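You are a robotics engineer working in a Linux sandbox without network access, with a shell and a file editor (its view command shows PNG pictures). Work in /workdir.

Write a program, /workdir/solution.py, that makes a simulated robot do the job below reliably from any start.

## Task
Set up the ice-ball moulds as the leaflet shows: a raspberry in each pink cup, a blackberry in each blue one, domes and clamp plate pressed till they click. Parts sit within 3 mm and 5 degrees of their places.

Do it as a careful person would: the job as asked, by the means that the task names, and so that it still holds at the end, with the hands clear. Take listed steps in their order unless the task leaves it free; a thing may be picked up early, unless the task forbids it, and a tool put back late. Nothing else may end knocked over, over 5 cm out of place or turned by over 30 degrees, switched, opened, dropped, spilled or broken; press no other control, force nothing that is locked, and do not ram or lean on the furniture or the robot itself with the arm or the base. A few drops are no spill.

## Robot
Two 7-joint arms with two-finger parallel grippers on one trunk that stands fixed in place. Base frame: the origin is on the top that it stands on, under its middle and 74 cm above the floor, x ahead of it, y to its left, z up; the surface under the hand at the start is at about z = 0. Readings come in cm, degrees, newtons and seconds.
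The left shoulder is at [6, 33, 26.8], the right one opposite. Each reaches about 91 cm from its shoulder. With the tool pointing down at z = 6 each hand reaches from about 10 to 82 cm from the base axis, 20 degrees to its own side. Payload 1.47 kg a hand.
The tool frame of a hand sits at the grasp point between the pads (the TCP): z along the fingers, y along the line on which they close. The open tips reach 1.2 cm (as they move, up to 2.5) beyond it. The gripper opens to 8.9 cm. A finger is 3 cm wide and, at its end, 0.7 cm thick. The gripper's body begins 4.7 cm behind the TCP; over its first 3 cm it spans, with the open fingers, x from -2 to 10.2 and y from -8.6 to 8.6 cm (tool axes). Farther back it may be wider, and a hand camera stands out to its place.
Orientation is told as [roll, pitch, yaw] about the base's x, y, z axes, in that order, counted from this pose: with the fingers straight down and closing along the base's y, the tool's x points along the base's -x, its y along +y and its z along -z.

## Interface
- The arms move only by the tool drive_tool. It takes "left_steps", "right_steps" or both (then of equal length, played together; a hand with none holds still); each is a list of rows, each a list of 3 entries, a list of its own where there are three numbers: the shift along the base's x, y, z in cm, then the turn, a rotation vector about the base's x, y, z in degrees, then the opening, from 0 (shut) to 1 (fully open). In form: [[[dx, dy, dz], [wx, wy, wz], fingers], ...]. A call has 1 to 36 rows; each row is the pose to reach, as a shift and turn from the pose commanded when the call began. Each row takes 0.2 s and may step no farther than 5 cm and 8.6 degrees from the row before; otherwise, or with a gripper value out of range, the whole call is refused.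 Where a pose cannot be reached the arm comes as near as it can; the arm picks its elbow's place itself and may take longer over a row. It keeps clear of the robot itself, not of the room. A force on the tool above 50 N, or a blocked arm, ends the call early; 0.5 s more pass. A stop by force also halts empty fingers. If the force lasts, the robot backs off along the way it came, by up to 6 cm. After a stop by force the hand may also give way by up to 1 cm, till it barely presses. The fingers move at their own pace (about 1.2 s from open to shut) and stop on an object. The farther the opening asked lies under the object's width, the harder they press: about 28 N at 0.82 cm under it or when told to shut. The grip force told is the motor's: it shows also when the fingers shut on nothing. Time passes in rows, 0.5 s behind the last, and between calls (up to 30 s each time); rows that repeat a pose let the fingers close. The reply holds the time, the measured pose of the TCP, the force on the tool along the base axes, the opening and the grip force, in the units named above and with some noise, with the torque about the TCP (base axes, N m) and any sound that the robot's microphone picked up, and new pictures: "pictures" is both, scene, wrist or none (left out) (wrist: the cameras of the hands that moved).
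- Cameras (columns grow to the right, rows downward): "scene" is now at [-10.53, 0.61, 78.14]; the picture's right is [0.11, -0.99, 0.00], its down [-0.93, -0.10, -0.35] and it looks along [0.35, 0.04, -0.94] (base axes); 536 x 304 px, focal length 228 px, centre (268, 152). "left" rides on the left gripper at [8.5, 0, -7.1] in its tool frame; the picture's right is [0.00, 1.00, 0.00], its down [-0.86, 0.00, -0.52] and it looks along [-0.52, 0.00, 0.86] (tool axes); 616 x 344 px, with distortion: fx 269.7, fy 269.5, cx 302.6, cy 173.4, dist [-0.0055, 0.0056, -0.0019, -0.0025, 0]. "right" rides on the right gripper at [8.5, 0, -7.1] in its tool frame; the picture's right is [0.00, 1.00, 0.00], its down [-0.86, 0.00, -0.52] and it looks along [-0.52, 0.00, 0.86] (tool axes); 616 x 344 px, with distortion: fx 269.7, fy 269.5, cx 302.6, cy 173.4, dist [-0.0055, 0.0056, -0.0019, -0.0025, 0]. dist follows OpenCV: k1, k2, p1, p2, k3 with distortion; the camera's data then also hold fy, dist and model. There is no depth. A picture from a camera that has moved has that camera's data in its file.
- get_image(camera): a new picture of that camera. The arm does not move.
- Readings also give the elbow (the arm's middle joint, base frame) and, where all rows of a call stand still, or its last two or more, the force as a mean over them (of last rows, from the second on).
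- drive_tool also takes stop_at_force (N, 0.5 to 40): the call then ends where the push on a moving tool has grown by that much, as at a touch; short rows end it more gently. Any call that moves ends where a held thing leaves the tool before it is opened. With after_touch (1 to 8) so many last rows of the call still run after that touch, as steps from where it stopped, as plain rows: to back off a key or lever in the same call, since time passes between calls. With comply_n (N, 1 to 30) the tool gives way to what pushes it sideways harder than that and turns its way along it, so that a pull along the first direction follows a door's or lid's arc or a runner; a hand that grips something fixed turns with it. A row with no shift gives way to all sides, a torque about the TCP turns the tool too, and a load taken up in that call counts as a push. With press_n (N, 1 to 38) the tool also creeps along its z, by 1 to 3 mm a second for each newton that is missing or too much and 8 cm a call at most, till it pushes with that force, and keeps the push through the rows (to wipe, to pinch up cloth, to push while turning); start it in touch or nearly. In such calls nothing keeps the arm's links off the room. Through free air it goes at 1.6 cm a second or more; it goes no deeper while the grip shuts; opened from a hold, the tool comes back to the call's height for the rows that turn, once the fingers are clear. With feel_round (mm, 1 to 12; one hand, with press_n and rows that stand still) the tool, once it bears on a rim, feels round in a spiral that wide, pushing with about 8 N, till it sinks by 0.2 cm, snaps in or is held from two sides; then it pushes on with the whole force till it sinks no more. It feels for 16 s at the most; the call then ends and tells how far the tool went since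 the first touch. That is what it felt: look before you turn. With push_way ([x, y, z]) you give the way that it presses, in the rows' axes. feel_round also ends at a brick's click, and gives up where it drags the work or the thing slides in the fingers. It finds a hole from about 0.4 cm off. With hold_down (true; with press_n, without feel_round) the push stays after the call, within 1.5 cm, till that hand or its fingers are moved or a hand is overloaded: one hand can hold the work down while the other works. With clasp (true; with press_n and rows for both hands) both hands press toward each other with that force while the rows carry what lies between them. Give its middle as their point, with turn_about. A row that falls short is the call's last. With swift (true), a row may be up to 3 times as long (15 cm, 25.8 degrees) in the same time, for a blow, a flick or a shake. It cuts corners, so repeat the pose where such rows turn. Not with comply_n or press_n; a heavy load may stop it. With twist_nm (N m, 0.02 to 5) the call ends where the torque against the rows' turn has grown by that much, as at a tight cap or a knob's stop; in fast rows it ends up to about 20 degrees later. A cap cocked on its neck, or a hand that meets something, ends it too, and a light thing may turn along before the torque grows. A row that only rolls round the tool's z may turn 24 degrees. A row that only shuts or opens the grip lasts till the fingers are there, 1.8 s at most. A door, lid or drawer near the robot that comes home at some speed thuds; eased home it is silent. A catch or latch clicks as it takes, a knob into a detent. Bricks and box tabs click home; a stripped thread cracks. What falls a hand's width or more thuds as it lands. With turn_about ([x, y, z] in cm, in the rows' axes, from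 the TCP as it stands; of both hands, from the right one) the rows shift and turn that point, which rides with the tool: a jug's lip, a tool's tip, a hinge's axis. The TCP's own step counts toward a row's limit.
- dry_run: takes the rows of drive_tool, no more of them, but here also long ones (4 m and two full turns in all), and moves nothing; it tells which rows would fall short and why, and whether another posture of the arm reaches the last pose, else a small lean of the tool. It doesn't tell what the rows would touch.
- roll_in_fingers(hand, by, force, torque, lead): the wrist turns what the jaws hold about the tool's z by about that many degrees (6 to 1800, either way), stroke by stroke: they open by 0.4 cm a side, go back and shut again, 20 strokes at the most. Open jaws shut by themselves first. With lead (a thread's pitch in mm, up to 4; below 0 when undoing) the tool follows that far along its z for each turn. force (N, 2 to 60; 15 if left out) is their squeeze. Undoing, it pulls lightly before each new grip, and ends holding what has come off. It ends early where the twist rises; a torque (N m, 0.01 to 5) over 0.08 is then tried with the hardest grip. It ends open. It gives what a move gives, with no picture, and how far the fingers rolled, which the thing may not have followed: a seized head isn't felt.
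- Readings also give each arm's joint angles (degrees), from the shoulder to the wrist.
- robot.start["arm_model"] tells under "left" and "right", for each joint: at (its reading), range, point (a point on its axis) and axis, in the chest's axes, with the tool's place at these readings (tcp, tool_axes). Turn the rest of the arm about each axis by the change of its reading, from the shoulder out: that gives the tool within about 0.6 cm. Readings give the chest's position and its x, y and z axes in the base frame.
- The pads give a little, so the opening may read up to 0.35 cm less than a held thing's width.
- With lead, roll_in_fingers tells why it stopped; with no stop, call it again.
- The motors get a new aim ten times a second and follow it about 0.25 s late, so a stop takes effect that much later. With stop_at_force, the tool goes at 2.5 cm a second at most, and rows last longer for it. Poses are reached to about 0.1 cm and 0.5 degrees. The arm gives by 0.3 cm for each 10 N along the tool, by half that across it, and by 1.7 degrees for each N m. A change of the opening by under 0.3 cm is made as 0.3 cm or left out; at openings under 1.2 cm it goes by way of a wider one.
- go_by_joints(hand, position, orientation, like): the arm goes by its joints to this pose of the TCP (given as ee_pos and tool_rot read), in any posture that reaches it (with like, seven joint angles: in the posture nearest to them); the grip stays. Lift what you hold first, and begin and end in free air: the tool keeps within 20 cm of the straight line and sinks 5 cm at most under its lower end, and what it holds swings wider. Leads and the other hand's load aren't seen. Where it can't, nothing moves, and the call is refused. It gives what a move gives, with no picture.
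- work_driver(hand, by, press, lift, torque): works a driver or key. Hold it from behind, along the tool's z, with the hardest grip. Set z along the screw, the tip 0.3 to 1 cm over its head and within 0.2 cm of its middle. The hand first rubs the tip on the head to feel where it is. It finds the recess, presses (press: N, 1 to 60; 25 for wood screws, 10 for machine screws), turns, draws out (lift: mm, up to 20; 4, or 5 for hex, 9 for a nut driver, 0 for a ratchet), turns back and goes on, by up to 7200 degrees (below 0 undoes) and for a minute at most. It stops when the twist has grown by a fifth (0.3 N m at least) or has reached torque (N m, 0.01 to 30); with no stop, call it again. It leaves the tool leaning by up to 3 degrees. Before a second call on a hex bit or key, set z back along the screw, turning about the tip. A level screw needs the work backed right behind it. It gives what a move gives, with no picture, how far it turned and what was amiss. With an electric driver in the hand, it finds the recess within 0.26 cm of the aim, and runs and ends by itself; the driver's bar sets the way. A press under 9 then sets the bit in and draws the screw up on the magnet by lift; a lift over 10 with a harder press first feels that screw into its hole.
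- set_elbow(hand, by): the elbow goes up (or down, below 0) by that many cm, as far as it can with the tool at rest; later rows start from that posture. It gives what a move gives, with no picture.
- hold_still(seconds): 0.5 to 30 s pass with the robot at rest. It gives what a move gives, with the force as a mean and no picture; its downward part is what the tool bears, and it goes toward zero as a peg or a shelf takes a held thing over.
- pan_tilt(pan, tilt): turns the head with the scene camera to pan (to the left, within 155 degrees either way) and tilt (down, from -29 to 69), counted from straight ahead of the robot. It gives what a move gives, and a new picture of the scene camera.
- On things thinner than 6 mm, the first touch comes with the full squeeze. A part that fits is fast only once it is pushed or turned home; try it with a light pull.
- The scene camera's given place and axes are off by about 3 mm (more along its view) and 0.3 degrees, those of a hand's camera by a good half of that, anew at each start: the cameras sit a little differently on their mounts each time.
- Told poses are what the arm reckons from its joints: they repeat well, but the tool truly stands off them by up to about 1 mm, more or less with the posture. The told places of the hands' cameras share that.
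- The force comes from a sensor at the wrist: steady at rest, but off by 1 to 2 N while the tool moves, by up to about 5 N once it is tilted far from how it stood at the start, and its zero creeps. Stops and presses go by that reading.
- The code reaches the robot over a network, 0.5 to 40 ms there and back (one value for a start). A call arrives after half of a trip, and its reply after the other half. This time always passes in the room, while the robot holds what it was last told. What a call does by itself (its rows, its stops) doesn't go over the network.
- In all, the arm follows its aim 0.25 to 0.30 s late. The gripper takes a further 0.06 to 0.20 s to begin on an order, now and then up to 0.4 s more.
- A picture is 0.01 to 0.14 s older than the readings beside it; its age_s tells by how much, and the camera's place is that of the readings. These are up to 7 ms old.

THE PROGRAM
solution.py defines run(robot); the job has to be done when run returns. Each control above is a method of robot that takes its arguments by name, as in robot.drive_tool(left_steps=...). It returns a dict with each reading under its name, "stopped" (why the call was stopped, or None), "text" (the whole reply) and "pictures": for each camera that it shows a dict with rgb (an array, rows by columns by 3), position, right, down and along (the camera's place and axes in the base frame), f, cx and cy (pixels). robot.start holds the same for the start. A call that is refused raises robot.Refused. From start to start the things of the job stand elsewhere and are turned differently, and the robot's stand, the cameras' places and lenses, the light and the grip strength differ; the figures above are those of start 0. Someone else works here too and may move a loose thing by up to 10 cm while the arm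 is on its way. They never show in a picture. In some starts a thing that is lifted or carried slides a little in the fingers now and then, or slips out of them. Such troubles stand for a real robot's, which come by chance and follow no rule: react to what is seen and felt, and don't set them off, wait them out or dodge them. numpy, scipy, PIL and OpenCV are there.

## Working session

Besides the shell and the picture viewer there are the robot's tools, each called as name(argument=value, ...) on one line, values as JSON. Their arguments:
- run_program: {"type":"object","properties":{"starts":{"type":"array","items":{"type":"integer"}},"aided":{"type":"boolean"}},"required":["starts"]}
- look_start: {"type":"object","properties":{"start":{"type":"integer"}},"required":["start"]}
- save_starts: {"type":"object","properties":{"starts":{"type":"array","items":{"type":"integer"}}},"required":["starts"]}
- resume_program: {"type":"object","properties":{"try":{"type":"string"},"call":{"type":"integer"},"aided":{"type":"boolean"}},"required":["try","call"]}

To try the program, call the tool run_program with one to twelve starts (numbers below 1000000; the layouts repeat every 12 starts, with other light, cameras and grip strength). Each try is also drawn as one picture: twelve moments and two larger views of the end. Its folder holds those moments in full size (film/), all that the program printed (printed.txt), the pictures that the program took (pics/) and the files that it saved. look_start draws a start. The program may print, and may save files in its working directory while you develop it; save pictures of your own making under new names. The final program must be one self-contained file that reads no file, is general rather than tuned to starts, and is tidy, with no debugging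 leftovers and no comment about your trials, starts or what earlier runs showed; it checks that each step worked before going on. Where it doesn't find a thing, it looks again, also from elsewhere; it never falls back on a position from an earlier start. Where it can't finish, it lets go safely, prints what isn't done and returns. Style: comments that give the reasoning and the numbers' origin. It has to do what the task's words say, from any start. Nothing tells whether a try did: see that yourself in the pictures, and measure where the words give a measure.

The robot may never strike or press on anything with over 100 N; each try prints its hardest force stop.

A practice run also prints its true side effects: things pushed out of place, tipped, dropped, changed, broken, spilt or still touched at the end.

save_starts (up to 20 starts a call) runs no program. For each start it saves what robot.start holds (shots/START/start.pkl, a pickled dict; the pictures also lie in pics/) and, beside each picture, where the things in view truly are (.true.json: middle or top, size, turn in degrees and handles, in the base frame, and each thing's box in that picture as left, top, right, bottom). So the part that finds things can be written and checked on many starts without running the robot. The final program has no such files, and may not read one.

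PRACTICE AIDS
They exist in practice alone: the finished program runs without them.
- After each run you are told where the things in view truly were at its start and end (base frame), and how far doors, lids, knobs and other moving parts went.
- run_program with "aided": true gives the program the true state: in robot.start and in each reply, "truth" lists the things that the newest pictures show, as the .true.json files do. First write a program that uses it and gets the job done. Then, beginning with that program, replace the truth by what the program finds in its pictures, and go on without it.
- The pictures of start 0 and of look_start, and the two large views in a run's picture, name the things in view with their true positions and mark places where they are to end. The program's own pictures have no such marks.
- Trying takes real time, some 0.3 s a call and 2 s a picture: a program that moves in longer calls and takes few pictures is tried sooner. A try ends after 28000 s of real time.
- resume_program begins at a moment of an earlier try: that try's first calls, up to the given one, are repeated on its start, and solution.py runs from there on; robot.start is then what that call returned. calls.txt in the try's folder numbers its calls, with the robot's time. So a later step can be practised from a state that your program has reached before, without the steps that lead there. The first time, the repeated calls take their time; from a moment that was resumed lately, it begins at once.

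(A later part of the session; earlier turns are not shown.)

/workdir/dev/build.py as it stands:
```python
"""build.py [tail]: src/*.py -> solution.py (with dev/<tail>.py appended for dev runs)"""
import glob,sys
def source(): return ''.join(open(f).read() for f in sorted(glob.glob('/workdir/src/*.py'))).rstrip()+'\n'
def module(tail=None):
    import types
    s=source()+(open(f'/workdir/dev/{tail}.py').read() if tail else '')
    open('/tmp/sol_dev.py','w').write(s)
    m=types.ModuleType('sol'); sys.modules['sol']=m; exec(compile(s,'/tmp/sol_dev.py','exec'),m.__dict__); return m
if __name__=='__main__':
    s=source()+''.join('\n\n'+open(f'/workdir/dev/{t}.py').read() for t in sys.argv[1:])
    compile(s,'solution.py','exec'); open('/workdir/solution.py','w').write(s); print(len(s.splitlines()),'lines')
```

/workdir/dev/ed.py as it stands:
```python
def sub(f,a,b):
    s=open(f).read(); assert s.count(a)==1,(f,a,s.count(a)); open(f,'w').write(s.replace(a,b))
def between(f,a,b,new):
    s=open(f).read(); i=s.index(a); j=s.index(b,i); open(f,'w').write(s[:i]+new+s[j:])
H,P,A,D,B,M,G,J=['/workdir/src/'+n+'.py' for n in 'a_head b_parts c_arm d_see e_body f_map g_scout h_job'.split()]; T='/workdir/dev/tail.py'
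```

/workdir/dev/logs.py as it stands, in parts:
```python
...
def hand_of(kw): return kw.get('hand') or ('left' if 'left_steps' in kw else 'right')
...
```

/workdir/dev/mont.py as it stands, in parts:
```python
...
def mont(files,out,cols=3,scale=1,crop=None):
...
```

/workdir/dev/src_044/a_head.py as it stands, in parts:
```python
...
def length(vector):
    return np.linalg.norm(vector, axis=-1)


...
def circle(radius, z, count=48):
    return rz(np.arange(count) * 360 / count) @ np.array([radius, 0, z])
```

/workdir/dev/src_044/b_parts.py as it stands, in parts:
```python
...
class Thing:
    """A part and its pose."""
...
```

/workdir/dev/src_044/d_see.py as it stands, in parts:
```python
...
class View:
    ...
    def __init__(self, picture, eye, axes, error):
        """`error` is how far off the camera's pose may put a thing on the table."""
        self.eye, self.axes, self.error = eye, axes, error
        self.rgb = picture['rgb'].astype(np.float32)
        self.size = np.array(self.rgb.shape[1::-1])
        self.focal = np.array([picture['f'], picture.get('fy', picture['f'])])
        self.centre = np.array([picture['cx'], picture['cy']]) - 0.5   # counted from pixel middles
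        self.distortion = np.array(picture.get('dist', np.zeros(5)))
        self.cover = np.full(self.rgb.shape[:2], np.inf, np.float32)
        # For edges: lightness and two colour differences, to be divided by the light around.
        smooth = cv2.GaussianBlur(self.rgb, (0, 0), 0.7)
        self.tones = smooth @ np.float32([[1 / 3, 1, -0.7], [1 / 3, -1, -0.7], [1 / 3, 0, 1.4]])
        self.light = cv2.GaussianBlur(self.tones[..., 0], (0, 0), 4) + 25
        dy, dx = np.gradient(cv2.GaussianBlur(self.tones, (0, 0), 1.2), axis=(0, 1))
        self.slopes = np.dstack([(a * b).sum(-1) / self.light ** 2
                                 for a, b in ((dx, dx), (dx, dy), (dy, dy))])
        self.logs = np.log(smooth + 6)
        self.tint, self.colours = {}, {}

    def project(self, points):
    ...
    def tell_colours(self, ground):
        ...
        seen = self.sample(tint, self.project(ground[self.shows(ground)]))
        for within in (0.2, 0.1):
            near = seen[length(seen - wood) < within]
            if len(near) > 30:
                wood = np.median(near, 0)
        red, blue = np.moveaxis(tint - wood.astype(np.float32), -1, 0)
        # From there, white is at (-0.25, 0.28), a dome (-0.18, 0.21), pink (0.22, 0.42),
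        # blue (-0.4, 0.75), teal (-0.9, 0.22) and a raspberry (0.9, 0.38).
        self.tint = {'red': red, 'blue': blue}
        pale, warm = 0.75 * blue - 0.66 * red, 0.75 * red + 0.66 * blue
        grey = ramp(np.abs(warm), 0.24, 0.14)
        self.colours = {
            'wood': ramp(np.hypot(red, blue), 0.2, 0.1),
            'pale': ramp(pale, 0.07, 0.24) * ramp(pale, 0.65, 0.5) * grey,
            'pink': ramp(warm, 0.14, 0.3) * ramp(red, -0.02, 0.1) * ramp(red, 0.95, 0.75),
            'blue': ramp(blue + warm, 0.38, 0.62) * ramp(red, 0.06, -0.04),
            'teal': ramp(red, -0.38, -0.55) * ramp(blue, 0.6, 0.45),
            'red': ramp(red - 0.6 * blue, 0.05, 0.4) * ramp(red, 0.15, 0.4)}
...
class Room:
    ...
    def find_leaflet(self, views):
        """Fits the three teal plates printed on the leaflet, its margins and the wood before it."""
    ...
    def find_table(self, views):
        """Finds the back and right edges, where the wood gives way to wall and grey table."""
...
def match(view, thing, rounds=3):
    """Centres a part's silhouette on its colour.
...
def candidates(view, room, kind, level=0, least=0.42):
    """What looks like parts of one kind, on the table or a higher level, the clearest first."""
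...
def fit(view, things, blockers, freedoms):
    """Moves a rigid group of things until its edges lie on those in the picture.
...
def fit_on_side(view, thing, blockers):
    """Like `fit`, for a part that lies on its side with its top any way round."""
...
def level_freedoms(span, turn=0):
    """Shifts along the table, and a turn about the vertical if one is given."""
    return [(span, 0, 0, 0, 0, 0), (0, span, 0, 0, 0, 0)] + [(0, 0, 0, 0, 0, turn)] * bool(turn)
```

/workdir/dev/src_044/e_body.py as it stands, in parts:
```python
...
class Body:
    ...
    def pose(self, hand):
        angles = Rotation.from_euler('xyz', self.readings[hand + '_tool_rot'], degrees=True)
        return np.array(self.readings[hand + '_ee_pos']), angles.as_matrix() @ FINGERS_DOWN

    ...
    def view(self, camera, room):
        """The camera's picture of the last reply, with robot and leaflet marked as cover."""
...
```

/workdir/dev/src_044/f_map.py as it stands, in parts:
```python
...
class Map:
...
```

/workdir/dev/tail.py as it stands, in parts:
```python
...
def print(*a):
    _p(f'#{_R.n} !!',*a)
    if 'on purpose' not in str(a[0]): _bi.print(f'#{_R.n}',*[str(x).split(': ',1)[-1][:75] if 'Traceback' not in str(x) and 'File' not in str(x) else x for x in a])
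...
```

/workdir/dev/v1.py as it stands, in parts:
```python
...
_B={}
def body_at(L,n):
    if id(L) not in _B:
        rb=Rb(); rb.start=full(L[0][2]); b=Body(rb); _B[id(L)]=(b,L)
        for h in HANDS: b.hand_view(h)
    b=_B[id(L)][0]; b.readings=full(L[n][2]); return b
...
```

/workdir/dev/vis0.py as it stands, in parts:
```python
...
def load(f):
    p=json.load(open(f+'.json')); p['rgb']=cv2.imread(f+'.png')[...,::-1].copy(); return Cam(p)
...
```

```bash
cd /workdir; cat > /tmp/e.py <<'EOF'
exec(open('/workdir/dev/ed.py').read())
sub(D,"        self.tint, self.colours = {}, {}\n","        self.colours = {}\n")
sub(D,"        self.tint = {'red': red, 'blue': blue}\n","")
EOF
python3 /tmp/e.py; python3 dev/build.py tail; cat dev/q2.py | head -30; python3 dev/q2.py 037 | tail -8 | cut -c1-200
```

```text
2121 lines
exec(open('dev/logs.py').read().split("if __name__=='__main__' and len")[0])
import glob,re
rows=[]
for run in sorted(g for a in sys.argv[1:] for g in glob.glob(f'runs/{a}_*')):
    L=load(run[5:]); D=open(run+'/detail.txt').read()
    for m in re.finditer(r'#(\d+) seated (\w+berry) (\w+) shown (\S+) colour (\S+)',D):
        n=int(m[1]); k=max(i for i in range(n) if not isinstance(L[i][2],str) and L[i][2].get('pictures'))
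        h=hand_of(L[n][1]); g=re.findall(r'gentle \w+berry (\w+) over (\S+)',D[:m.start()])
        def near(r,P,name): 
            c=[t for t in r['truth'] if name in t['name'] and 'dish' not in t['name']]
            return min(c,key=lambda t:np.hypot(*(np.array(t['centre'])-P)[:2]))
        try: P=np.array(L[n][2][h+'_ee_pos']); A=Rotation.from_euler('xyz',L[k][2][h+'_tool_rot'],degrees=True).as_matrix()@FINGERS_DOWN; P=P+2.5*A[:,2]; b0=near(L[k][2],P,'berry'); b1=near(L[n][2],P,'berry'); c=near(L[n][2],P,'cup')
        except ValueError: print(run[-2:],n,'no truth',m[3]); continue
        F=np.array([np.cross(A[:,1],UP),A[:,1]])[:,:2]
        d=lambda b:np.round(F@(np.array(b['centre'])-c['centre'])[:2],1)
        rows.append((round(np.degrees(np.arcsin(A[2,0]))/5)*5,run[-2:],n,m[2][:4],d(b0),b0['centre'][2],b0['tilt'],'->',d(b1),b1['centre'][2],b1['tilt'],'col',m[5],g and g[-1][0][0],g and round(float(g[-1][1])+.4,2)))
rows.sort(key=lambda r:r[:3])
for t in sorted({r[0] for r in rows}):
    R=[r for r in rows if r[0]==t]; print('tilt',t,'n',len(R),'toppled',sum(r[10]>5 for r in R),'off',sum(np.hypot(*r[8])>.29 for r in R),'touch',[r[-1] for r in R if r[-2]=='T'],'mincol',min(r[12] for r in R))
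    for r in R:
        if r[10]>5 or np.hypot(*r[8])>.2 or r[6]>2: print('   ',*r[1:])
tilt 30 n 43 toppled 2 off 1 touch [] mincol 0.38
    49 222 rasp [-0.1 -0. ] 5.1 0 -> [-0.   0.1] 2.1 94 col 1.00 F -0.02
    58 127 rasp [0.  0.1] 5.2 0 -> [0.5 0.1] 2.2 64 col 1.00 F 0.04
tilt 45 n 1 toppled 0 off 1 touch [] mincol 0.00
    50 236 blac [-7.5  4.3] 2.3 0 -> [-7.5  4.3] 2.3 0 col 0.00 F -0.03
```

run_program(starts=[60,61,62,63,64,65,66,67,68,69,70,71], aided=true)

```text
start 60: the program ran to its end; ended at 628 s after 369 calls; force stops 0; side effects: none; picture: runs/045_start60/film.png
truly, at the start (base frame, cm): white mould tray middle [19.7, 9.5, 3.5], turned -84.0 degrees; pink mould cup middle [1.9, 20.1, 1.8], turned -62.0 degrees; large raspberry middle [22.3, 50.1, 1.6], turned -68.0 degrees; pink mould cup middle [20.9, 28.3, 1.8], turned 10.0 degrees; large raspberry middle [24.2, 45.3, 1.6], turned -18.0 degrees; blue mould cup middle [11.3, 45.0, 1.8], turned -153.0 degrees; large blackberry middle [29.0, 47.2, 1.6], turned 32.0 degrees; blue mould cup middle [36.2, 32.5, 1.8], turned -79.0 degrees; large blackberry middle [27.1, 52.0, 1.6], turned 82.0 degrees; frosted dome middle [15.3, -6.0, 2.3], turned -106.0 degrees; frosted dome middle [0.9, -9.8, 2.3], turned -123.0 degrees; frosted dome middle [27.1, -12.2, 2.3], turned 45.0 degrees; frosted dome middle [40.0, -11.6, 2.3], turned -178.0 degrees; teal clamp plate middle [32.7, -28.3, 1.7], turned -114.0 degrees; leaflet middle [54.6, 17.9, 13.3], turned -92.0 degrees
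truly, at the end (base frame, cm): white mould tray middle [19.7, 9.5, 3.5], turned -84.0 degrees; pink mould cup middle [15.0, 13.4, 2.2], turned -42.0 degrees; large raspberry middle [15.0, 13.3, 2.3], turned 59.0 degrees; pink mould cup middle [24.5, 5.7, 2.2], turned -43.0 degrees; large raspberry middle [24.5, 5.7, 2.3], turned -141.0 degrees; blue mould cup middle [15.8, 4.9, 2.2], turned 137.0 degrees; large blackberry middle [23.5, 14.2, 2.3], turned 3.0 degrees; blue mould cup middle [23.5, 14.3, 2.2], turned 31.0 degrees; large blackberry middle [16.0, 5.1, 2.2], turned 152.0 degrees; frosted dome middle [15.0, 13.4, 5.6], turned -129.0 degrees; frosted dome middle [15.8, 4.9, 5.6], turned 153.0 degrees; frosted dome middle [24.5, 5.7, 5.6], turned 51.0 degrees; frosted dome middle [23.5, 14.3, 5.6], turned -127.0 degrees; teal clamp plate middle [19.7, 9.5, 7.7], turned 5.0 degrees; walnut sleeve middle [23.1, -75.5, 2.1], turned -90.0 degrees; walnut sleeve middle [17.1, -75.5, 2.1], turned -90.0 degrees
#369 END t=628 cpu 40

start 61: the program ran to its end; ended at 605 s after 356 calls; force stops 0; side effects: none; picture: runs/045_start61/film.png
truly, at the start (base frame, cm): white mould tray middle [34.5, -10.1, 3.5], turned 141.0 degrees; pink mould cup middle [20.8, 6.4, 1.8], turned 28.0 degrees; large raspberry middle [5.4, 16.9, 1.6], turned -68.0 degrees; pink mould cup middle [15.1, -25.6, 1.8], turned 107.0 degrees; large raspberry middle [7.3, 12.0, 1.6], turned -18.0 degrees; blue mould cup middle [-3.4, -18.0, 1.8], turned -45.0 degrees; large blackberry middle [12.2, 14.0, 1.6], turned 32.0 degrees; blue mould cup middle [12.2, -4.8, 1.8], turned 19.0 degrees; large blackberry middle [10.2, 18.8, 1.6], turned 82.0 degrees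; frosted dome middle [34.4, -33.3, 2.3], turned 81.0 degrees; frosted dome middle [44.6, -30.2, 2.3], turned -57.0 degrees; frosted dome middle [48.1, -18.4, 2.3], turned -84.0 degrees; frosted dome middle [40.4, -50.3, 2.3], turned -4.0 degrees; teal clamp plate middle [58.2, -43.8, 1.7], turned 14.0 degrees; leaflet middle [50.2, 6.0, 13.3], turned -48.0 degrees
truly, at the end (base frame, cm): white mould tray middle [34.6, -10.1, 3.5], turned 142.0 degrees; pink mould cup middle [40.6, -9.3, 2.2], turned -26.0 degrees; pink mould cup middle [28.6, -10.7, 2.2], turned 143.0 degrees; large raspberry middle [40.5, -9.3, 2.3], turned 126.0 degrees; blue mould cup middle [35.3, -16.1, 2.2], turned 22.0 degrees; blue mould cup middle [33.8, -4.0, 2.2], turned 100.0 degrees; frosted dome middle [35.3, -16.1, 5.6], turned 72.0 degrees; frosted dome middle [33.8, -4.0, 5.6], turned -5.0 degrees; frosted dome middle [40.6, -9.3, 5.6], turned -66.0 degrees; frosted dome middle [28.6, -10.7, 5.6], turned 123.0 degrees; teal clamp plate middle [34.6, -10.1, 7.7], turned 51.0 degrees
#175 the blackberry is not in the fingers
#356 END t=605 cpu 42

start 62: the program ran to its end; ended at 692 s after 404 calls; force stops 0; side effects: none; picture: runs/045_start62/film.png
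truly, at the start (base frame, cm): white mould tray middle [23.9, 5.4, 3.5], turned -96.0 degrees; pink mould cup middle [17.5, 21.4, 1.8], turned 161.0 degrees; large raspberry middle [29.7, 45.4, 1.6], turned -68.0 degrees; pink mould cup middle [36.4, 30.9, 1.8], turned -80.0 degrees; large raspberry middle [31.6, 40.6, 1.6], turned -18.0 degrees; blue mould cup middle [20.7, 42.2, 1.8], turned -20.0 degrees; large blackberry middle [36.4, 42.5, 1.6], turned 32.0 degrees; blue mould cup middle [42.3, 17.8, 1.8], turned -123.0 degrees; large blackberry middle [34.5, 47.3, 1.6], turned 82.0 degrees; frosted dome middle [27.7, -8.9, 2.3], turned -86.0 degrees; frosted dome middle [29.6, -23.5, 2.3], turned 72.0 degrees; frosted dome middle [40.6, -20.1, 2.3], turned -94.0 degrees; frosted dome middle [38.9, -4.0, 2.3], turned -178.0 degrees; teal clamp plate middle [34.3, -39.7, 1.7], turned 116.0 degrees; square berry dish middle [33.0, 43.9, 0.5], turned -68.0 degrees; leaflet middle [61.8, 14.8, 13.3], turned -102.0 degrees
truly, at the end (base frame, cm): white mould tray middle [23.9, 5.4, 3.5], turned -96.0 degrees; pink mould cup middle [20.1, 10.2, 2.2], turned -54.0 degrees; large raspberry middle [27.7, 0.6, 2.3], turned -172.0 degrees; pink mould cup middle [27.8, 0.7, 2.2], turned -130.0 degrees; large raspberry middle [20.0, 10.1, 2.3], turned 23.0 degrees; blue mould cup middle [19.2, 1.5, 2.2], turned 169.0 degrees; large blackberry middle [19.3, 1.5, 2.3], turned 148.0 degrees; blue mould cup middle [28.7, 9.2, 2.2], turned -114.0 degrees; large blackberry middle [28.7, 9.3, 2.3], turned 17.0 degrees; frosted dome middle [28.7, 9.2, 5.6], turned 13.0 degrees; frosted dome middle [19.2, 1.5, 5.6], turned 66.0 degrees; frosted dome middle [20.1, 10.2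, 5.6], turned -159.0 degrees; frosted dome middle [27.8, 0.7, 5.6], turned -124.0 degrees; teal clamp plate middle [23.9, 5.4, 7.7], turned 173.0 degrees
#241 the blackberry is not in the fingers
#284 the dome is not between the fingers
#331 the dome is not where it was seen
#404 END t=692 cpu 53

start 63: the program ran to its end; ended at 638 s after 361 calls; force stops 0; side effects: none; picture: runs/045_start63/film.png
truly, at the start (base frame, cm): white mould tray middle [35.2, -18.2, 3.5], turned -47.0 degrees; pink mould cup middle [18.0, -10.7, 1.8], turned 40.0 degrees; large raspberry middle [5.8, 13.6, 1.6], turned -12.0 degrees; pink mould cup middle [10.6, -5.1, 1.8], turned -141.0 degrees; blue mould cup middle [15.9, -26.4, 1.8], turned 48.0 degrees; blue mould cup middle [23.3, 3.1, 1.8], turned -129.0 degrees; large blackberry middle [6.9, 18.7, 1.6], turned 138.0 degrees; frosted dome middle [64.4, -30.9, 2.3], turned 125.0 degrees; frosted dome middle [28.4, -32.3, 2.3], turned -53.0 degrees; frosted dome middle [48.0, -31.6, 2.3], turned 158.0 degrees; frosted dome middle [60.8, -49.3, 2.3], turned -49.0 degrees; teal clamp plate middle [45.5, -62.9, 1.7], turned -90.0 degrees; leaflet middle [60.9, -1.7, 13.3], turned -52.0 degrees
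truly, at the end (base frame, cm): white mould tray middle [35.2, -18.2, 3.5], turned -48.0 degrees; pink mould cup middle [41.3, -18.4, 2.2], turned 98.0 degrees; large raspberry middle [29.2, -17.9, 2.3], turned -7.0 degrees; pink mould cup middle [29.2, -17.9, 2.2], turned 111.0 degrees; large raspberry middle [41.3, -18.4, 2.3], turned -56.0 degrees; blue mould cup middle [35.0, -24.3, 2.2], turned -59.0 degrees; large blackberry middle [35.6, -12.2, 2.3], turned 27.0 degrees; blue mould cup middle [35.6, -12.1, 2.2], turned -57.0 degrees; large blackberry middle [35.1, -24.3, 2.3], turned -106.0 degrees; frosted dome middle [29.2, -17.9, 5.6], turned -148.0 degrees; frosted dome middle [35.0, -24.3, 5.6], turned -41.0 degrees; frosted dome middle [41.3, -18.4, 5.6], turned -174.0 degrees; frosted dome middle [35.6, -12.1, 5.6], turned -11.0 degrees; teal clamp plate middle [35.2, -18.2, 7.7], turned -47.0 degrees
#361 END t=638 cpu 45

start 64: the program ran to its end; ended at 674 s after 401 calls; force stops 0; side effects: none; picture: runs/045_start64/film.png
truly, at the start (base frame, cm): white mould tray middle [29.0, 16.1, 3.5], turned 91.0 degrees; pink mould cup middle [39.6, 47.8, 1.8], turned -86.0 degrees; large raspberry middle [23.5, 53.8, 1.6], turned -86.0 degrees; pink mould cup middle [28.2, 66.0, 1.8], turned -92.0 degrees; large raspberry middle [23.9, 48.6, 1.6], turned -36.0 degrees; blue mould cup middle [11.7, 46.5, 1.8], turned 89.0 degrees; large blackberry middle [29.1, 49.0, 1.6], turned 14.0 degrees; blue mould cup middle [34.4, 31.1, 1.8], turned -92.0 degrees; large blackberry middle [28.7, 54.2, 1.6], turned 64.0 degrees; frosted dome middle [12.6, -20.8, 2.3], turned 73.0 degrees; frosted dome middle [23.8, -2.2, 2.3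], turned -101.0 degrees; frosted dome middle [21.8, -17.8, 2.3], turned 46.0 degrees; frosted dome middle [41.8, -1.8, 2.3], turned 3.0 degrees; teal clamp plate middle [36.4, -24.1, 1.7], turned -114.0 degrees; leaflet middle [58.4, 27.7, 13.3], turned -98.0 degrees; square berry dish middle [26.3, 51.4, 0.5], turned -86.0 degrees
truly, at the end (base frame, cm): white mould tray middle [29.1, 16.1, 3.5], turned 91.0 degrees; pink mould cup middle [24.8, 20.2, 2.2], turned -158.0 degrees; pink mould cup middle [33.5, 11.8, 2.2], turned 163.0 degrees; large raspberry middle [33.5, 11.9, 2.3], turned -84.0 degrees; blue mould cup middle [24.9, 11.6, 2.2], turned -118.0 degrees; large blackberry middle [33.3, 20.4, 2.3], turned 60.0 degrees; blue mould cup middle [33.3, 20.4, 2.2], turned -91.0 degrees; frosted dome middle [24.9, 11.6, 5.6], turned -31.0 degrees; frosted dome middle [33.5, 11.8, 5.6], turned -70.0 degrees; frosted dome middle [24.8, 20.2, 5.6], turned -42.0 degrees; frosted dome middle [33.3, 20.4, 5.6], turned 33.0 degrees; teal clamp plate middle [29.1, 16.1, 7.7], turned -88.0 degrees; walnut sleeve middle [22.1, -70.5, 2.1], turned -90.0 degrees; walnut sleeve middle [28.1, -70.5, 2.1], turned -90.0 degrees
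#77 the blue cup is not between the fingers
#86 the blue cup is not where it was seen
#130 the right hand does not get there
#401 END t=674 cpu 44

start 65: the program ran to its end; ended at 664 s after 374 calls; force stops 0; side effects: none; picture: runs/045_start65/film.png
truly, at the start (base frame, cm): white mould tray middle [29.7, -16.6, 3.5], turned -45.0 degrees; pink mould cup middle [14.8, -25.2, 1.8], turned 5.0 degrees; pink mould cup middle [2.6, -12.0, 1.8], turned -49.0 degrees; blue mould cup middle [12.0, -6.5, 1.8], turned 52.0 degrees; blue mould cup middle [23.8, -2.9, 1.8], turned -52.0 degrees; frosted dome middle [35.7, -31.9, 2.3], turned -115.0 degrees; frosted dome middle [48.1, -32.3, 2.3], turned 147.0 degrees; frosted dome middle [53.5, -25.4, 2.3], turned 34.0 degrees; teal clamp plate middle [52.7, -54.7, 1.7], turned -80.0 degrees; leaflet middle [52.5, 5.0, 13.3], turned -36.0 degrees
truly, at the end (base frame, cm): white mould tray middle [29.7, -16.6, 3.5], turned -45.0 degrees; pink mould cup middle [23.6, -16.8, 2.2], turned 35.0 degrees; large raspberry middle [23.6, -16.7, 2.3], turned -76.0 degrees; pink mould cup middle [35.9, -16.6, 2.2], turned 86.0 degrees; large raspberry middle [35.8, -16.7, 2.2], turned 130.0 degrees; blue mould cup middle [29.8, -22.8, 2.2], turned 22.0 degrees; large blackberry middle [29.8, -10.7, 2.3], turned 42.0 degrees; blue mould cup middle [29.8, -10.6, 2.2], turned 7.0 degrees; large blackberry middle [29.8, -22.8, 2.3], turned -134.0 degrees; frosted dome middle [23.6, -16.8, 5.6], turned -145.0 degrees; frosted dome middle [29.8, -22.8, 5.6], turned -150.0 degrees; frosted dome middle [35.9, -16.6, 5.6], turned 177.0 degrees; frosted dome middle [29.8, -10.6, 5.6], turned 64.0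 degrees; teal clamp plate middle [29.7, -16.6, 7.7], turned -45.0 degrees
#23 the pink cup is not between the fingers
#30 the pink cup is not where it was seen
#374 END t=664 cpu 52

start 66: the program ran to its end; ended at 660 s after 397 calls; force stops 0; side effects: none; picture: runs/045_start66/film.png
truly, at the start (base frame, cm): white mould tray middle [35.3, 14.4, 3.5], turned -39.0 degrees; pink mould cup middle [24.0, 31.7, 1.8], turned 105.0 degrees; large raspberry middle [53.6, 55.0, 1.6], turned -155.0 degrees; pink mould cup middle [54.3, 32.0, 1.8], turned -63.0 degrees; large raspberry middle [48.9, 52.7, 1.6], turned -105.0 degrees; blue mould cup middle [47.4, 25.3, 1.8], turned 67.0 degrees; large blackberry middle [51.1, 48.0, 1.6], turned -55.0 degrees; blue mould cup middle [31.7, 38.6, 1.8], turned -74.0 degrees; large blackberry middle [55.8, 50.3, 1.6], turned -5.0 degrees; frosted dome middle [14.5, -4.8, 2.3], turned 53.0 degrees; frosted dome middle [12.6, 22.4, 2.3], turned 156.0 degrees; frosted dome middle [1.5, 13.8, 2.3], turned -21.0 degrees; frosted dome middle [21.6, 2.4, 2.3], turned 110.0 degrees; teal clamp plate middle [5.4, -13.7, 1.7], turned -54.0 degrees; square berry dish middle [52.4, 51.5, 0.5], turned -155.0 degrees; leaflet middle [60.9, 4.8, 13.3], turned -124.0 degrees
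truly, at the end (base frame, cm): white mould tray middle [35.3, 14.4, 3.5], turned -39.0 degrees; pink mould cup middle [34.6, 20.6, 2.2], turned -159.0 degrees; pink mould cup middle [36.1, 8.4, 2.2], turned -146.0 degrees; large raspberry middle [36.1, 8.4, 2.3], turned 56.0 degrees; blue mould cup middle [41.4, 15.1, 2.2], turned 89.0 degrees; large blackberry middle [41.4, 15.1, 2.3], turned -110.0 degrees; blue mould cup middle [29.3, 13.9, 2.2], turned 38.0 degrees; frosted dome middle [41.4, 15.1, 5.6], turned 105.0 degrees; frosted dome middle [29.3, 13.9, 5.6], turned 133.0 degrees; frosted dome middle [34.6, 20.6, 5.6], turned -60.0 degrees; frosted dome middle [36.1, 8.4, 5.6], turned 146.0 degrees; teal clamp plate middle [35.3, 14.4, 7.7], turned 51.0 degrees
#107 there is no room for the hand at the raspberry
#155 there is no room for the hand at the blackberry
#158 there is no room for the hand at the blackberry
#365 the clamp plate is not between the fingers
#370 the clamp plate is not where it was seen
#397 END t=660 cpu 48

start 67: the program ran to its end; ended at 665 s after 391 calls; force stops 0; side effects: none; picture: runs/045_start67/film.png
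truly, at the start (base frame, cm): white mould tray middle [29.0, -7.6, 3.5], turned 79.0 degrees; pink mould cup middle [18.8, 36.1, 1.8], turned -120.0 degrees; large raspberry middle [24.0, 24.1, 1.6], turned -90.0 degrees; pink mould cup middle [11.2, -11.0, 1.8], turned -77.0 degrees; blue mould cup middle [49.3, 8.8, 1.8], turned -68.0 degrees; blue mould cup middle [3.4, 20.4, 1.8], turned -121.0 degrees; frosted dome middle [25.7, -24.6, 2.3], turned 120.0 degrees; frosted dome middle [35.6, -23.8, 2.3], turned 171.0 degrees; frosted dome middle [36.2, -51.8, 2.3], turned -36.0 degrees; leaflet middle [59.1, -24.1, 13.3], turned -69.0 degrees; square berry dish middle [26.6, 21.5, 0.5], turned -90.0 degrees
truly, at the end (base frame, cm): white mould tray middle [29.1, -7.6, 3.5], turned 79.0 degrees; pink mould cup middle [25.8, -2.6, 2.2], turned 19.0 degrees; large raspberry middle [25.8, -2.6, 2.3], turned -34.0 degrees; pink mould cup middle [32.5, -12.6, 2.2], turned -44.0 degrees; large raspberry middle [32.5, -12.6, 2.3], turned 155.0 degrees; blue mould cup middle [34.2, -4.3, 2.2], turned -79.0 degrees; large blackberry middle [34.2, -4.2, 2.3], turned -29.0 degrees; blue mould cup middle [24.1, -11.1, 2.2], turned 153.0 degrees; large blackberry middle [24.1, -11.1, 2.3], turned 169.0 degrees; frosted dome middle [25.8, -2.6, 5.6], turned 154.0 degrees; frosted dome middle [24.1, -11.1, 5.6], turned -148.0 degrees; frosted dome middle [34.2, -4.3, 5.6], turned -156.0 degrees; frosted dome middle [32.5, -12.6, 5.6], turned -3.0 degrees; teal clamp plate middle [29.1, -7.6, 7.7], turned -100.0 degrees
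#391 END t=665 cpu 48

start 68: the program ran to its end; ended at 632 s after 364 calls; force stops 0; side effects: none; picture: runs/045_start68/film.png
truly, at the start (base frame, cm): white mould tray middle [37.2, 15.3, 3.5], turned -49.0 degrees; pink mould cup middle [31.1, 54.4, 1.8], turned 160.0 degrees; large raspberry middle [55.2, 49.6, 1.6], turned -135.0 degrees; pink mould cup middle [28.9, 33.7, 1.8], turned 108.0 degrees; large raspberry middle [51.5, 45.9, 1.6], turned -85.0 degrees; blue mould cup middle [62.0, 36.4, 1.8], turned -100.0 degrees; large blackberry middle [55.2, 42.2, 1.6], turned -35.0 degrees; blue mould cup middle [43.7, 34.7, 1.8], turned 10.0 degrees; large blackberry middle [58.9, 45.9, 1.6], turned 15.0 degrees; frosted dome middle [17.5, 5.8, 2.3], turned -114.0 degrees; frosted dome middle [11.2, 15.4, 2.3], turned 59.0 degrees; frosted dome middle [25.5, -3.6, 2.3], turned -30.0 degrees; frosted dome middle [23.3, 26.2, 2.3], turned 146.0 degrees; teal clamp plate middle [10.3, -15.0, 1.7], turned -79.0 degrees; leaflet middle [54.5, 0.4, 13.3], turned -132.0 degrees; square berry dish middle [55.2, 45.9, 0.5], turned -135.0 degrees
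truly, at the end (base frame, cm): white mould tray middle [37.2, 15.3, 3.5], turned -50.0 degrees; pink mould cup middle [37.8, 21.4, 2.2], turned 125.0 degrees; large raspberry middle [36.9, 9.2, 2.3], turned 130.0 degrees; pink mould cup middle [36.8, 9.3, 2.2], turned 13.0 degrees; blue mould cup middle [31.2, 15.9, 2.2], turned 135.0 degrees; blue mould cup middle [43.3, 14.8, 2.2], turned -54.0 degrees; large blackberry middle [43.4, 14.8, 2.3], turned -20.0 degrees; frosted dome middle [43.3, 14.8, 5.6], turned -74.0 degrees; frosted dome middle [31.2, 15.9, 5.6], turned 70.0 degrees; frosted dome middle [36.8, 9.3, 5.6], turned -4.0 degrees; frosted dome middle [37.8, 21.4, 5.6], turned 157.0 degrees; teal clamp plate middle [37.2, 15.3, 7.7], turned -50.0 degrees
#19 the pink cup is not between the fingers
#24 the pink cup is not where it was seen
#364 END t=632 cpu 48

start 69: the program ran to its end; ended at 1720 s after 1040 calls; force stops 0; side effects: none; picture: runs/045_start69/film.png
truly, at the start (base frame, cm): white mould tray middle [24.6, -9.6, 3.5], turned -52.0 degrees; pink mould cup middle [9.4, 15.5, 1.8], turned -77.0 degrees; large raspberry middle [-7.1, 12.8, 1.6], turned -45.0 degrees; pink mould cup middle [11.9, 3.0, 1.8], turned 21.0 degrees; large raspberry middle [-3.5, 9.1, 1.6], turned 5.0 degrees; large blackberry middle [0.2, 12.8, 1.6], turned 55.0 degrees; blue mould cup middle [-9.5, 26.5, 1.8], turned 36.0 degrees; large blackberry middle [-3.5, 16.5, 1.6], turned 105.0 degrees; frosted dome middle [13.8, -23.1, 2.3], turned 134.0 degrees; frosted dome middle [39.5, -32.2, 2.3], turned 122.0 degrees; frosted dome middle [41.2, -48.3, 2.3], turned 105.0 degrees; frosted dome middle [33.6, -23.0, 2.3],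 turned -73.0 degrees; teal clamp plate middle [64.6, -35.2, 1.7], turned 11.0 degrees; leaflet middle [52.3, 2.4, 13.3], turned -36.0 degrees
truly, at the end (base frame, cm): white mould tray middle [24.6, -9.6, 3.5], turned -52.0 degrees; pink mould cup middle [30.7, -10.4, 2.2], turned -99.0 degrees; large raspberry middle [30.6, -10.4, 2.3], turned 3.0 degrees; pink mould cup middle [18.6, -8.8, 2.2], turned 89.0 degrees; large raspberry middle [18.7, -8.8, 2.3], turned -122.0 degrees; blue mould cup middle [23.9, -15.7, 2.2], turned -151.0 degrees; large blackberry middle [-4.1, 15.1, 1.4], turned 66.0 degrees; blue mould cup middle [25.3, -3.5, 2.2], turned -46.0 degrees; large blackberry middle [25.3, -3.5, 2.3], turned 15.0 degrees; frosted dome middle [13.8, -23.1, 2.3], turned 134.0 degrees; frosted dome middle [39.5, -32.2, 2.3], turned 122.0 degrees; frosted dome middle [41.2, -48.3, 2.3], turned 105.0 degrees; frosted dome middle [33.6, -23.0, 2.3], turned -73.0 degrees; teal clamp plate middle [64.6, -35.2, 1.7], turned 11.0 degrees
#99 the blue cup is not in the fingers
#111 the blue cup is on its side and needs another grip
#118 the blue cup has to be turned first
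#153 the tray is not to be seen under the hand
#346 the blackberry does not go down into its place
#397 the blackberry does not go down into its place
#442 the blackberry does not go down into its place
#501 the blackberry does not go down into its place
#549 the blackberry does not go down into its place
#601 the blackberry does not go down into its place
#616 the blackberry is not where it was seen
#656 the blackberry does not go down into its place
#713 the blackberry does not go down into its place
#762 the blackberry does not go down into its place
#822 the blackberry does not go down into its place
#856 the blackberry met something above its place
#901 the blackberry does not go down into its place
#943 the blackberry does not go down into its place
#987 the blackberry does not go down into its place
#1030 the blackberry does not go down into its place
#1030 blackberry, dome, dome, dome, dome, clamp plate.
#1040 END t=1720 cpu 162

start 70: the program ran to its end; ended at 646 s after 358 calls; force stops 0; side effects: none; picture: runs/045_start70/film.png
truly, at the start (base frame, cm): white mould tray middle [32.2, -14.8, 3.5], turned 88.0 degrees; pink mould cup middle [29.0, 1.0, 1.8], turned 139.0 degrees; large raspberry middle [23.5, 27.3, 1.6], turned -89.0 degrees; pink mould cup middle [17.6, 4.9, 1.8], turned -122.0 degrees; large raspberry middle [23.6, 22.1, 1.6], turned -39.0 degrees; blue mould cup middle [43.1, 17.0, 1.8], turned -92.0 degrees; large blackberry middle [28.8, 22.3, 1.6], turned 11.0 degrees; blue mould cup middle [13.0, 16.0, 1.8], turned -164.0 degrees; large blackberry middle [28.7, 27.5, 1.6], turned 61.0 degrees; frosted dome middle [15.7, -21.4, 2.3], turned 19.0 degrees; frosted dome middle [44.4, -31.6, 2.3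], turned 3.0 degrees; frosted dome middle [30.0, -41.5, 2.3], turned -103.0 degrees; frosted dome middle [26.2, -29.7, 2.3], turned -59.0 degrees; teal clamp plate middle [25.9, -56.5, 1.7], turned 74.0 degrees; leaflet middle [62.6, -18.8, 13.3], turned -101.0 degrees
truly, at the end (base frame, cm): white mould tray middle [32.3, -14.9, 3.5], turned 88.0 degrees; pink mould cup middle [36.5, -19.2, 2.2], turned 153.0 degrees; large raspberry middle [28.1, -10.6, 2.3], turned -27.0 degrees; pink mould cup middle [28.1, -10.5, 2.2], turned 71.0 degrees; large raspberry middle [36.5, -19.2, 2.3], turned -167.0 degrees; blue mould cup middle [36.7, -10.7, 2.2], turned -109.0 degrees; blue mould cup middle [27.9, -19.1, 2.2], turned 149.0 degrees; large blackberry middle [28.0, -19.2, 2.3], turned -45.0 degrees; frosted dome middle [28.1, -10.5, 5.6], turned -164.0 degrees; frosted dome middle [27.9, -19.1, 5.6], turned -13.0 degrees; frosted dome middle [36.5, -19.2, 5.6], turned -122.0 degrees; frosted dome middle [36.7, -10.7, 5.6], turned 29.0 degrees; teal clamp plate middle [32.3, -14.9, 7.7], turned 88.0 degrees
#34 the blue cup is not between the fingers
#39 the blue cup is not where it was seen
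#240 what was taken for a dome does not look like one from close by
#358 END t=646 cpu 52

start 71: the program ran to its end; ended at 613 s after 351 calls; force stops 0; side effects: none; picture: runs/045_start71/film.png
truly, at the start (base frame, cm): white mould tray middle [42.5, 17.9, 3.5], turned 131.0 degrees; pink mould cup middle [36.4, 38.7, 1.8], turned -127.0 degrees; large raspberry middle [59.9, 48.6, 1.6], turned -158.0 degrees; pink mould cup middle [39.5, 62.0, 1.8], turned 30.0 degrees; large raspberry middle [55.1, 46.7, 1.6], turned -108.0 degrees; blue mould cup middle [57.5, 25.8, 1.8], turned 31.0 degrees; large blackberry middle [57.1, 41.9, 1.6], turned -58.0 degrees; blue mould cup middle [41.5, 51.1, 1.8], turned -151.0 degrees; large blackberry middle [61.9, 43.8, 1.6], turned -8.0 degrees; frosted dome middle [26.7, 23.5, 2.3], turned 54.0 degrees; frosted dome middle [15.7, 18.1, 2.3], turned -139.0 degrees; frosted dome middle [27.6, 6.5, 2.3], turned -105.0 degrees; frosted dome middle [20.8, -8.8, 2.3], turned -97.0 degrees; teal clamp plate middle [1.0, -16.5, 1.7], turned -52.0 degrees; leaflet middle [57.3, -2.4, 13.3], turned -143.0 degrees; square berry dish middle [58.5, 45.3, 0.5], turned -158.0 degrees
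truly, at the end (base frame, cm): white mould tray middle [42.6, 18.1, 3.5], turned 131.0 degrees; pink mould cup middle [43.0, 24.2, 2.2], turned -56.0 degrees; pink mould cup middle [42.3, 12.0, 2.2], turned -64.0 degrees; large raspberry middle [43.1, 24.1, 2.3], turned -100.0 degrees; blue mould cup middle [36.6, 18.5, 2.2], turned -90.0 degrees; blue mould cup middle [48.7, 17.7, 2.2], turned 175.0 degrees; large blackberry middle [48.7, 17.7, 2.3], turned -44.0 degrees; frosted dome middle [43.0, 24.2, 5.6], turned 36.0 degrees; frosted dome middle [36.6, 18.5, 5.6], turned -53.0 degrees; frosted dome middle [42.3, 12.0, 5.6], turned -94.0 degrees; frosted dome middle [48.7, 17.7, 5.6], turned -41.0 degrees; teal clamp plate middle [42.6, 18.1, 7.7], turned 131.0 degrees
#82 the tray is not to be seen under the hand
#351 END t=613 cpu 39
```

```bash
cd /workdir; awk '/#9[0-9] /{f=1} /#18[0-9] /{f=0} f' runs/045_start69/detail.txt | grep -v "fit tray\|inhand\|survey" | cut -c1-170 | head -36; python3 - <<'EOF'
import pickle
L=pickle.load(open('/workdir/runs/045_start69/log.pkl','rb'))
print([(n,[t.get('tilt') for t in x[2]['truth'] if 'blue' in t['name']]) for n,x in enumerate(L[:200]) if n>85 and not isinstance(x[2],str) and x[2].get('pictures') and 'truth' in x[2]])
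EOF
```

```text
     #94 fit blue cup 0.65 s10 d[-0.19 -0.05  0.  ] err [0.05 0.03 0.  ]
     #97 fit blue cup 0.78 s18 d[-0.1   0.02  0.  ] err [-0.04  0.05  0.  ]
     #98 closed ask 4.86 5.8 23.1 True
   #99 drive  [-25.45, -2.81, 13.0] F [-0.4, 0.4, 0.4] w 4.88 stopped=stopped in row 11 (right hand): the held thing left the tool
#99 !! blue cup: the blue cup is not in the fingers
     #101 seated blue cup False shown 0.00 colour 0.00
  #101 choose left [-18.6   1.5   0. ] score 0.61 cost 4.8 tilt -15 [140.   2.  -3. 131. -15.  56. -48.] err [ 0.53  0.16 -1.1 ] TILT 90
  #105 route 4
     #111 fit blue cup 0.26 s12 d[ 1.04 -0.26  0.  ] 
     #111 on side 0.62 yaw -176 err [ 0.22 -0.02  0.02] TILT 90
#111 !! blue cup: the blue cup is on its side and needs another grip
  #111 choose left [-17.1   1.4   2.9] score 0.91 cost 2.4 tilt -30 [144.  21.  -2. 106. -16.  79. -27.] err [ 0.22 -0.02  0.02] TILT 90
     #114 fit blue cup 0.23 s12 d[-1.04 -0.04  0.  ] 
     #114 on side 0.71 yaw -176 err [0.29 0.01 0.02] TILT 90
     #117 closed ask 4.86 5.8 23.2 True
#118 !! blue cup: the blue cup has to be turned first
  #118 route 5
   #122 REFUSED go_by_joints it found no way there; nothing moved
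   #123 REFUSED go_by_joints it found no way there; nothing moved
   #125 REFUSED go_by_joints it found no way there; nothing moved
     #131 gentle blue cup False over -0.28
  #133 choose left [-25.2   7.2   0. ] score 0.40 cost 1.1 tilt 0 [140.  -4.   0. 139.  -0.  45.  20.] err [-6.12  5.89 -1.1 ] TILT 90
  #134 route 5
     #142 fit blue cup 0.56 s13 d[0.03 0.02 0.  ] err [0.02 0.05 0.  ] TILT 180
     #142 on side 0.40 yaw -116 err [-0.21 -0.38  1.12] TILT 180
     #145 fit blue cup 0.56 s20 d[-0.02 -0.01  0.  ] err [0.   0.04 0.  ] TILT 180
     #146 closed ask 4.86 5.8 23.8 True
  #147 route 5
#153 !! blue cup: the tray is not to be seen under the hand
   #162 drive  [23.84, -15.69, 3.85] F [-0.1, 0.0, 0.5] w 5.8 stopped=stopped in row 16 (left hand): touch; the 
     #162 gentle blue cup True over -0.02
     #166 seated blue cup True shown 1.00 colour 1.00
#166 t=339 === raspberry [4.3 4.3 1.1]
  #166 choose left [-7.1 12.7  0.4] score 0.85 cost 4.9 tilt 30 [157. -22.  -1. 156. -26.  68. 141.] err [ 0.03 -0.12 -0.05]
  #167 route 3
     #172 fit raspberry 0.75 s11 d[0.18 0.18 0.  ] err [-0.03 -0.01 -0.05]
[(88, [0, 0]), (94, [0, 0]), (97, [0, 0]), (101, [90, 0]), (111, [90, 0]), (114, [90, 0]), (142, [180, 0]), (145, [180, 0]), (153, [180, 0]), (154, [180, 0]), (157, [180, 0]), (160, [180, 0]), (166, [180, 0]), (172, [180, 0]), (175, [180, 0])]
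```

```bash
cd /workdir; cat > dev/s11.py <<'EOF'
exec(open('dev/v1.py').read().split("if __name__=='__main__' and len(sys.argv)>1")[0])
ims=[]
for run,n,lying in (('045_start69',111,1),('045_start69',114,1),('045_start69',142,0),('041_start10',183,0),('039_start2',104,1),('038_start7',74,0)):
    L=load(run); b=body_at(L,0); m=Map(); V=[b.view(c,m.room) for c in ('scene','left','right')]; m.room.find_leaflet(V); m.room.find_table(V)
    b=body_at(L,n); h=hand_of(L[n][1]); v=b.view(h,m.room); P,A=b.pose(h); aim=P-A[:,2]*(P[2]-3)/A[2,2]
    C=[x for k in('pink cup','blue cup') for x in candidates(v,m.room,k) if length((x.place-aim)[:2])<4]
    t=fit_on_side(v,C[0],[])[0] if lying else fit(v,[C[0]],[],level_freedoms(1.0))[0]
    c=v.project(t.middle); x0,y0=np.int32(c-55); im=cv2.resize(np.uint8(np.clip(255*(v.rgb[max(y0,0):y0+110,x0:x0+110,::-1]/255)**(1/1.5),0,255)),(330,330),interpolation=cv2.INTER_CUBIC)
    ring=circle(1,0)@t.axes.T; far=ring[np.argsort(ring@(v.eye-t.place))[:16]]
    for u in v.project(t.place+2.2*far+2.95*t.axes[:,2])[::3]: cv2.circle(im,tuple(np.int32((u-(x0,max(y0,0))+.5)*3)),1,(0,255,0),-1)
    ims.append(im); _B.clear()
mont(ims,'view/a.png',3,1)
EOF
python3 dev/s11.py
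```

```text
Traceback (most recent call last):
  File "/workdir/dev/s11.py", line 7, in <module>
    t=fit_on_side(v,C[0],[])[0] if lying else fit(v,[C[0]],[],level_freedoms(1.0))[0]
                    ~^^^
IndexError: list index out of range
```

View /workdir/view/a.png

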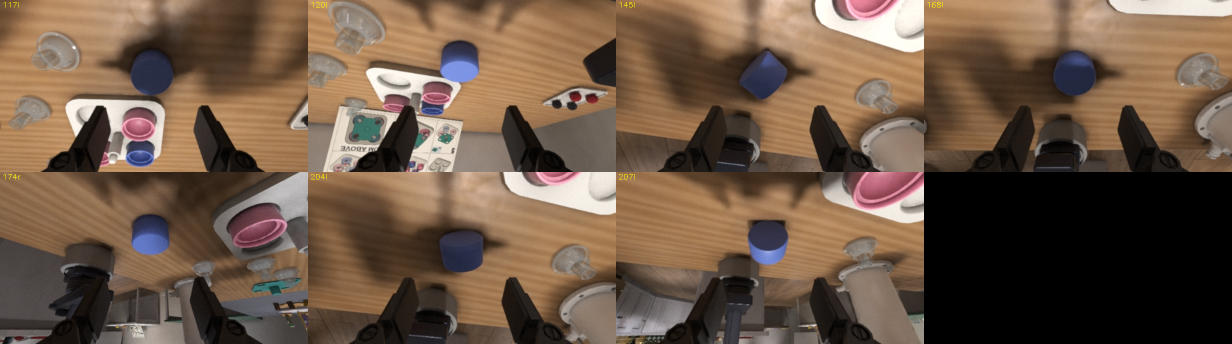

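```bash
cd /workdir; python3 - <<'EOF'
s=open('dev/s11.py').read()
s=s.replace("    t=fit_on_side","    C=C or [match(v,Thing('blue cup',aim*(1,1,0)),6)]\n    t=fit_on_side")
open('dev/s11.py','w').write(s)
EOF
python3 dev/s11.py && echo drawn
```

```text
drawn
```

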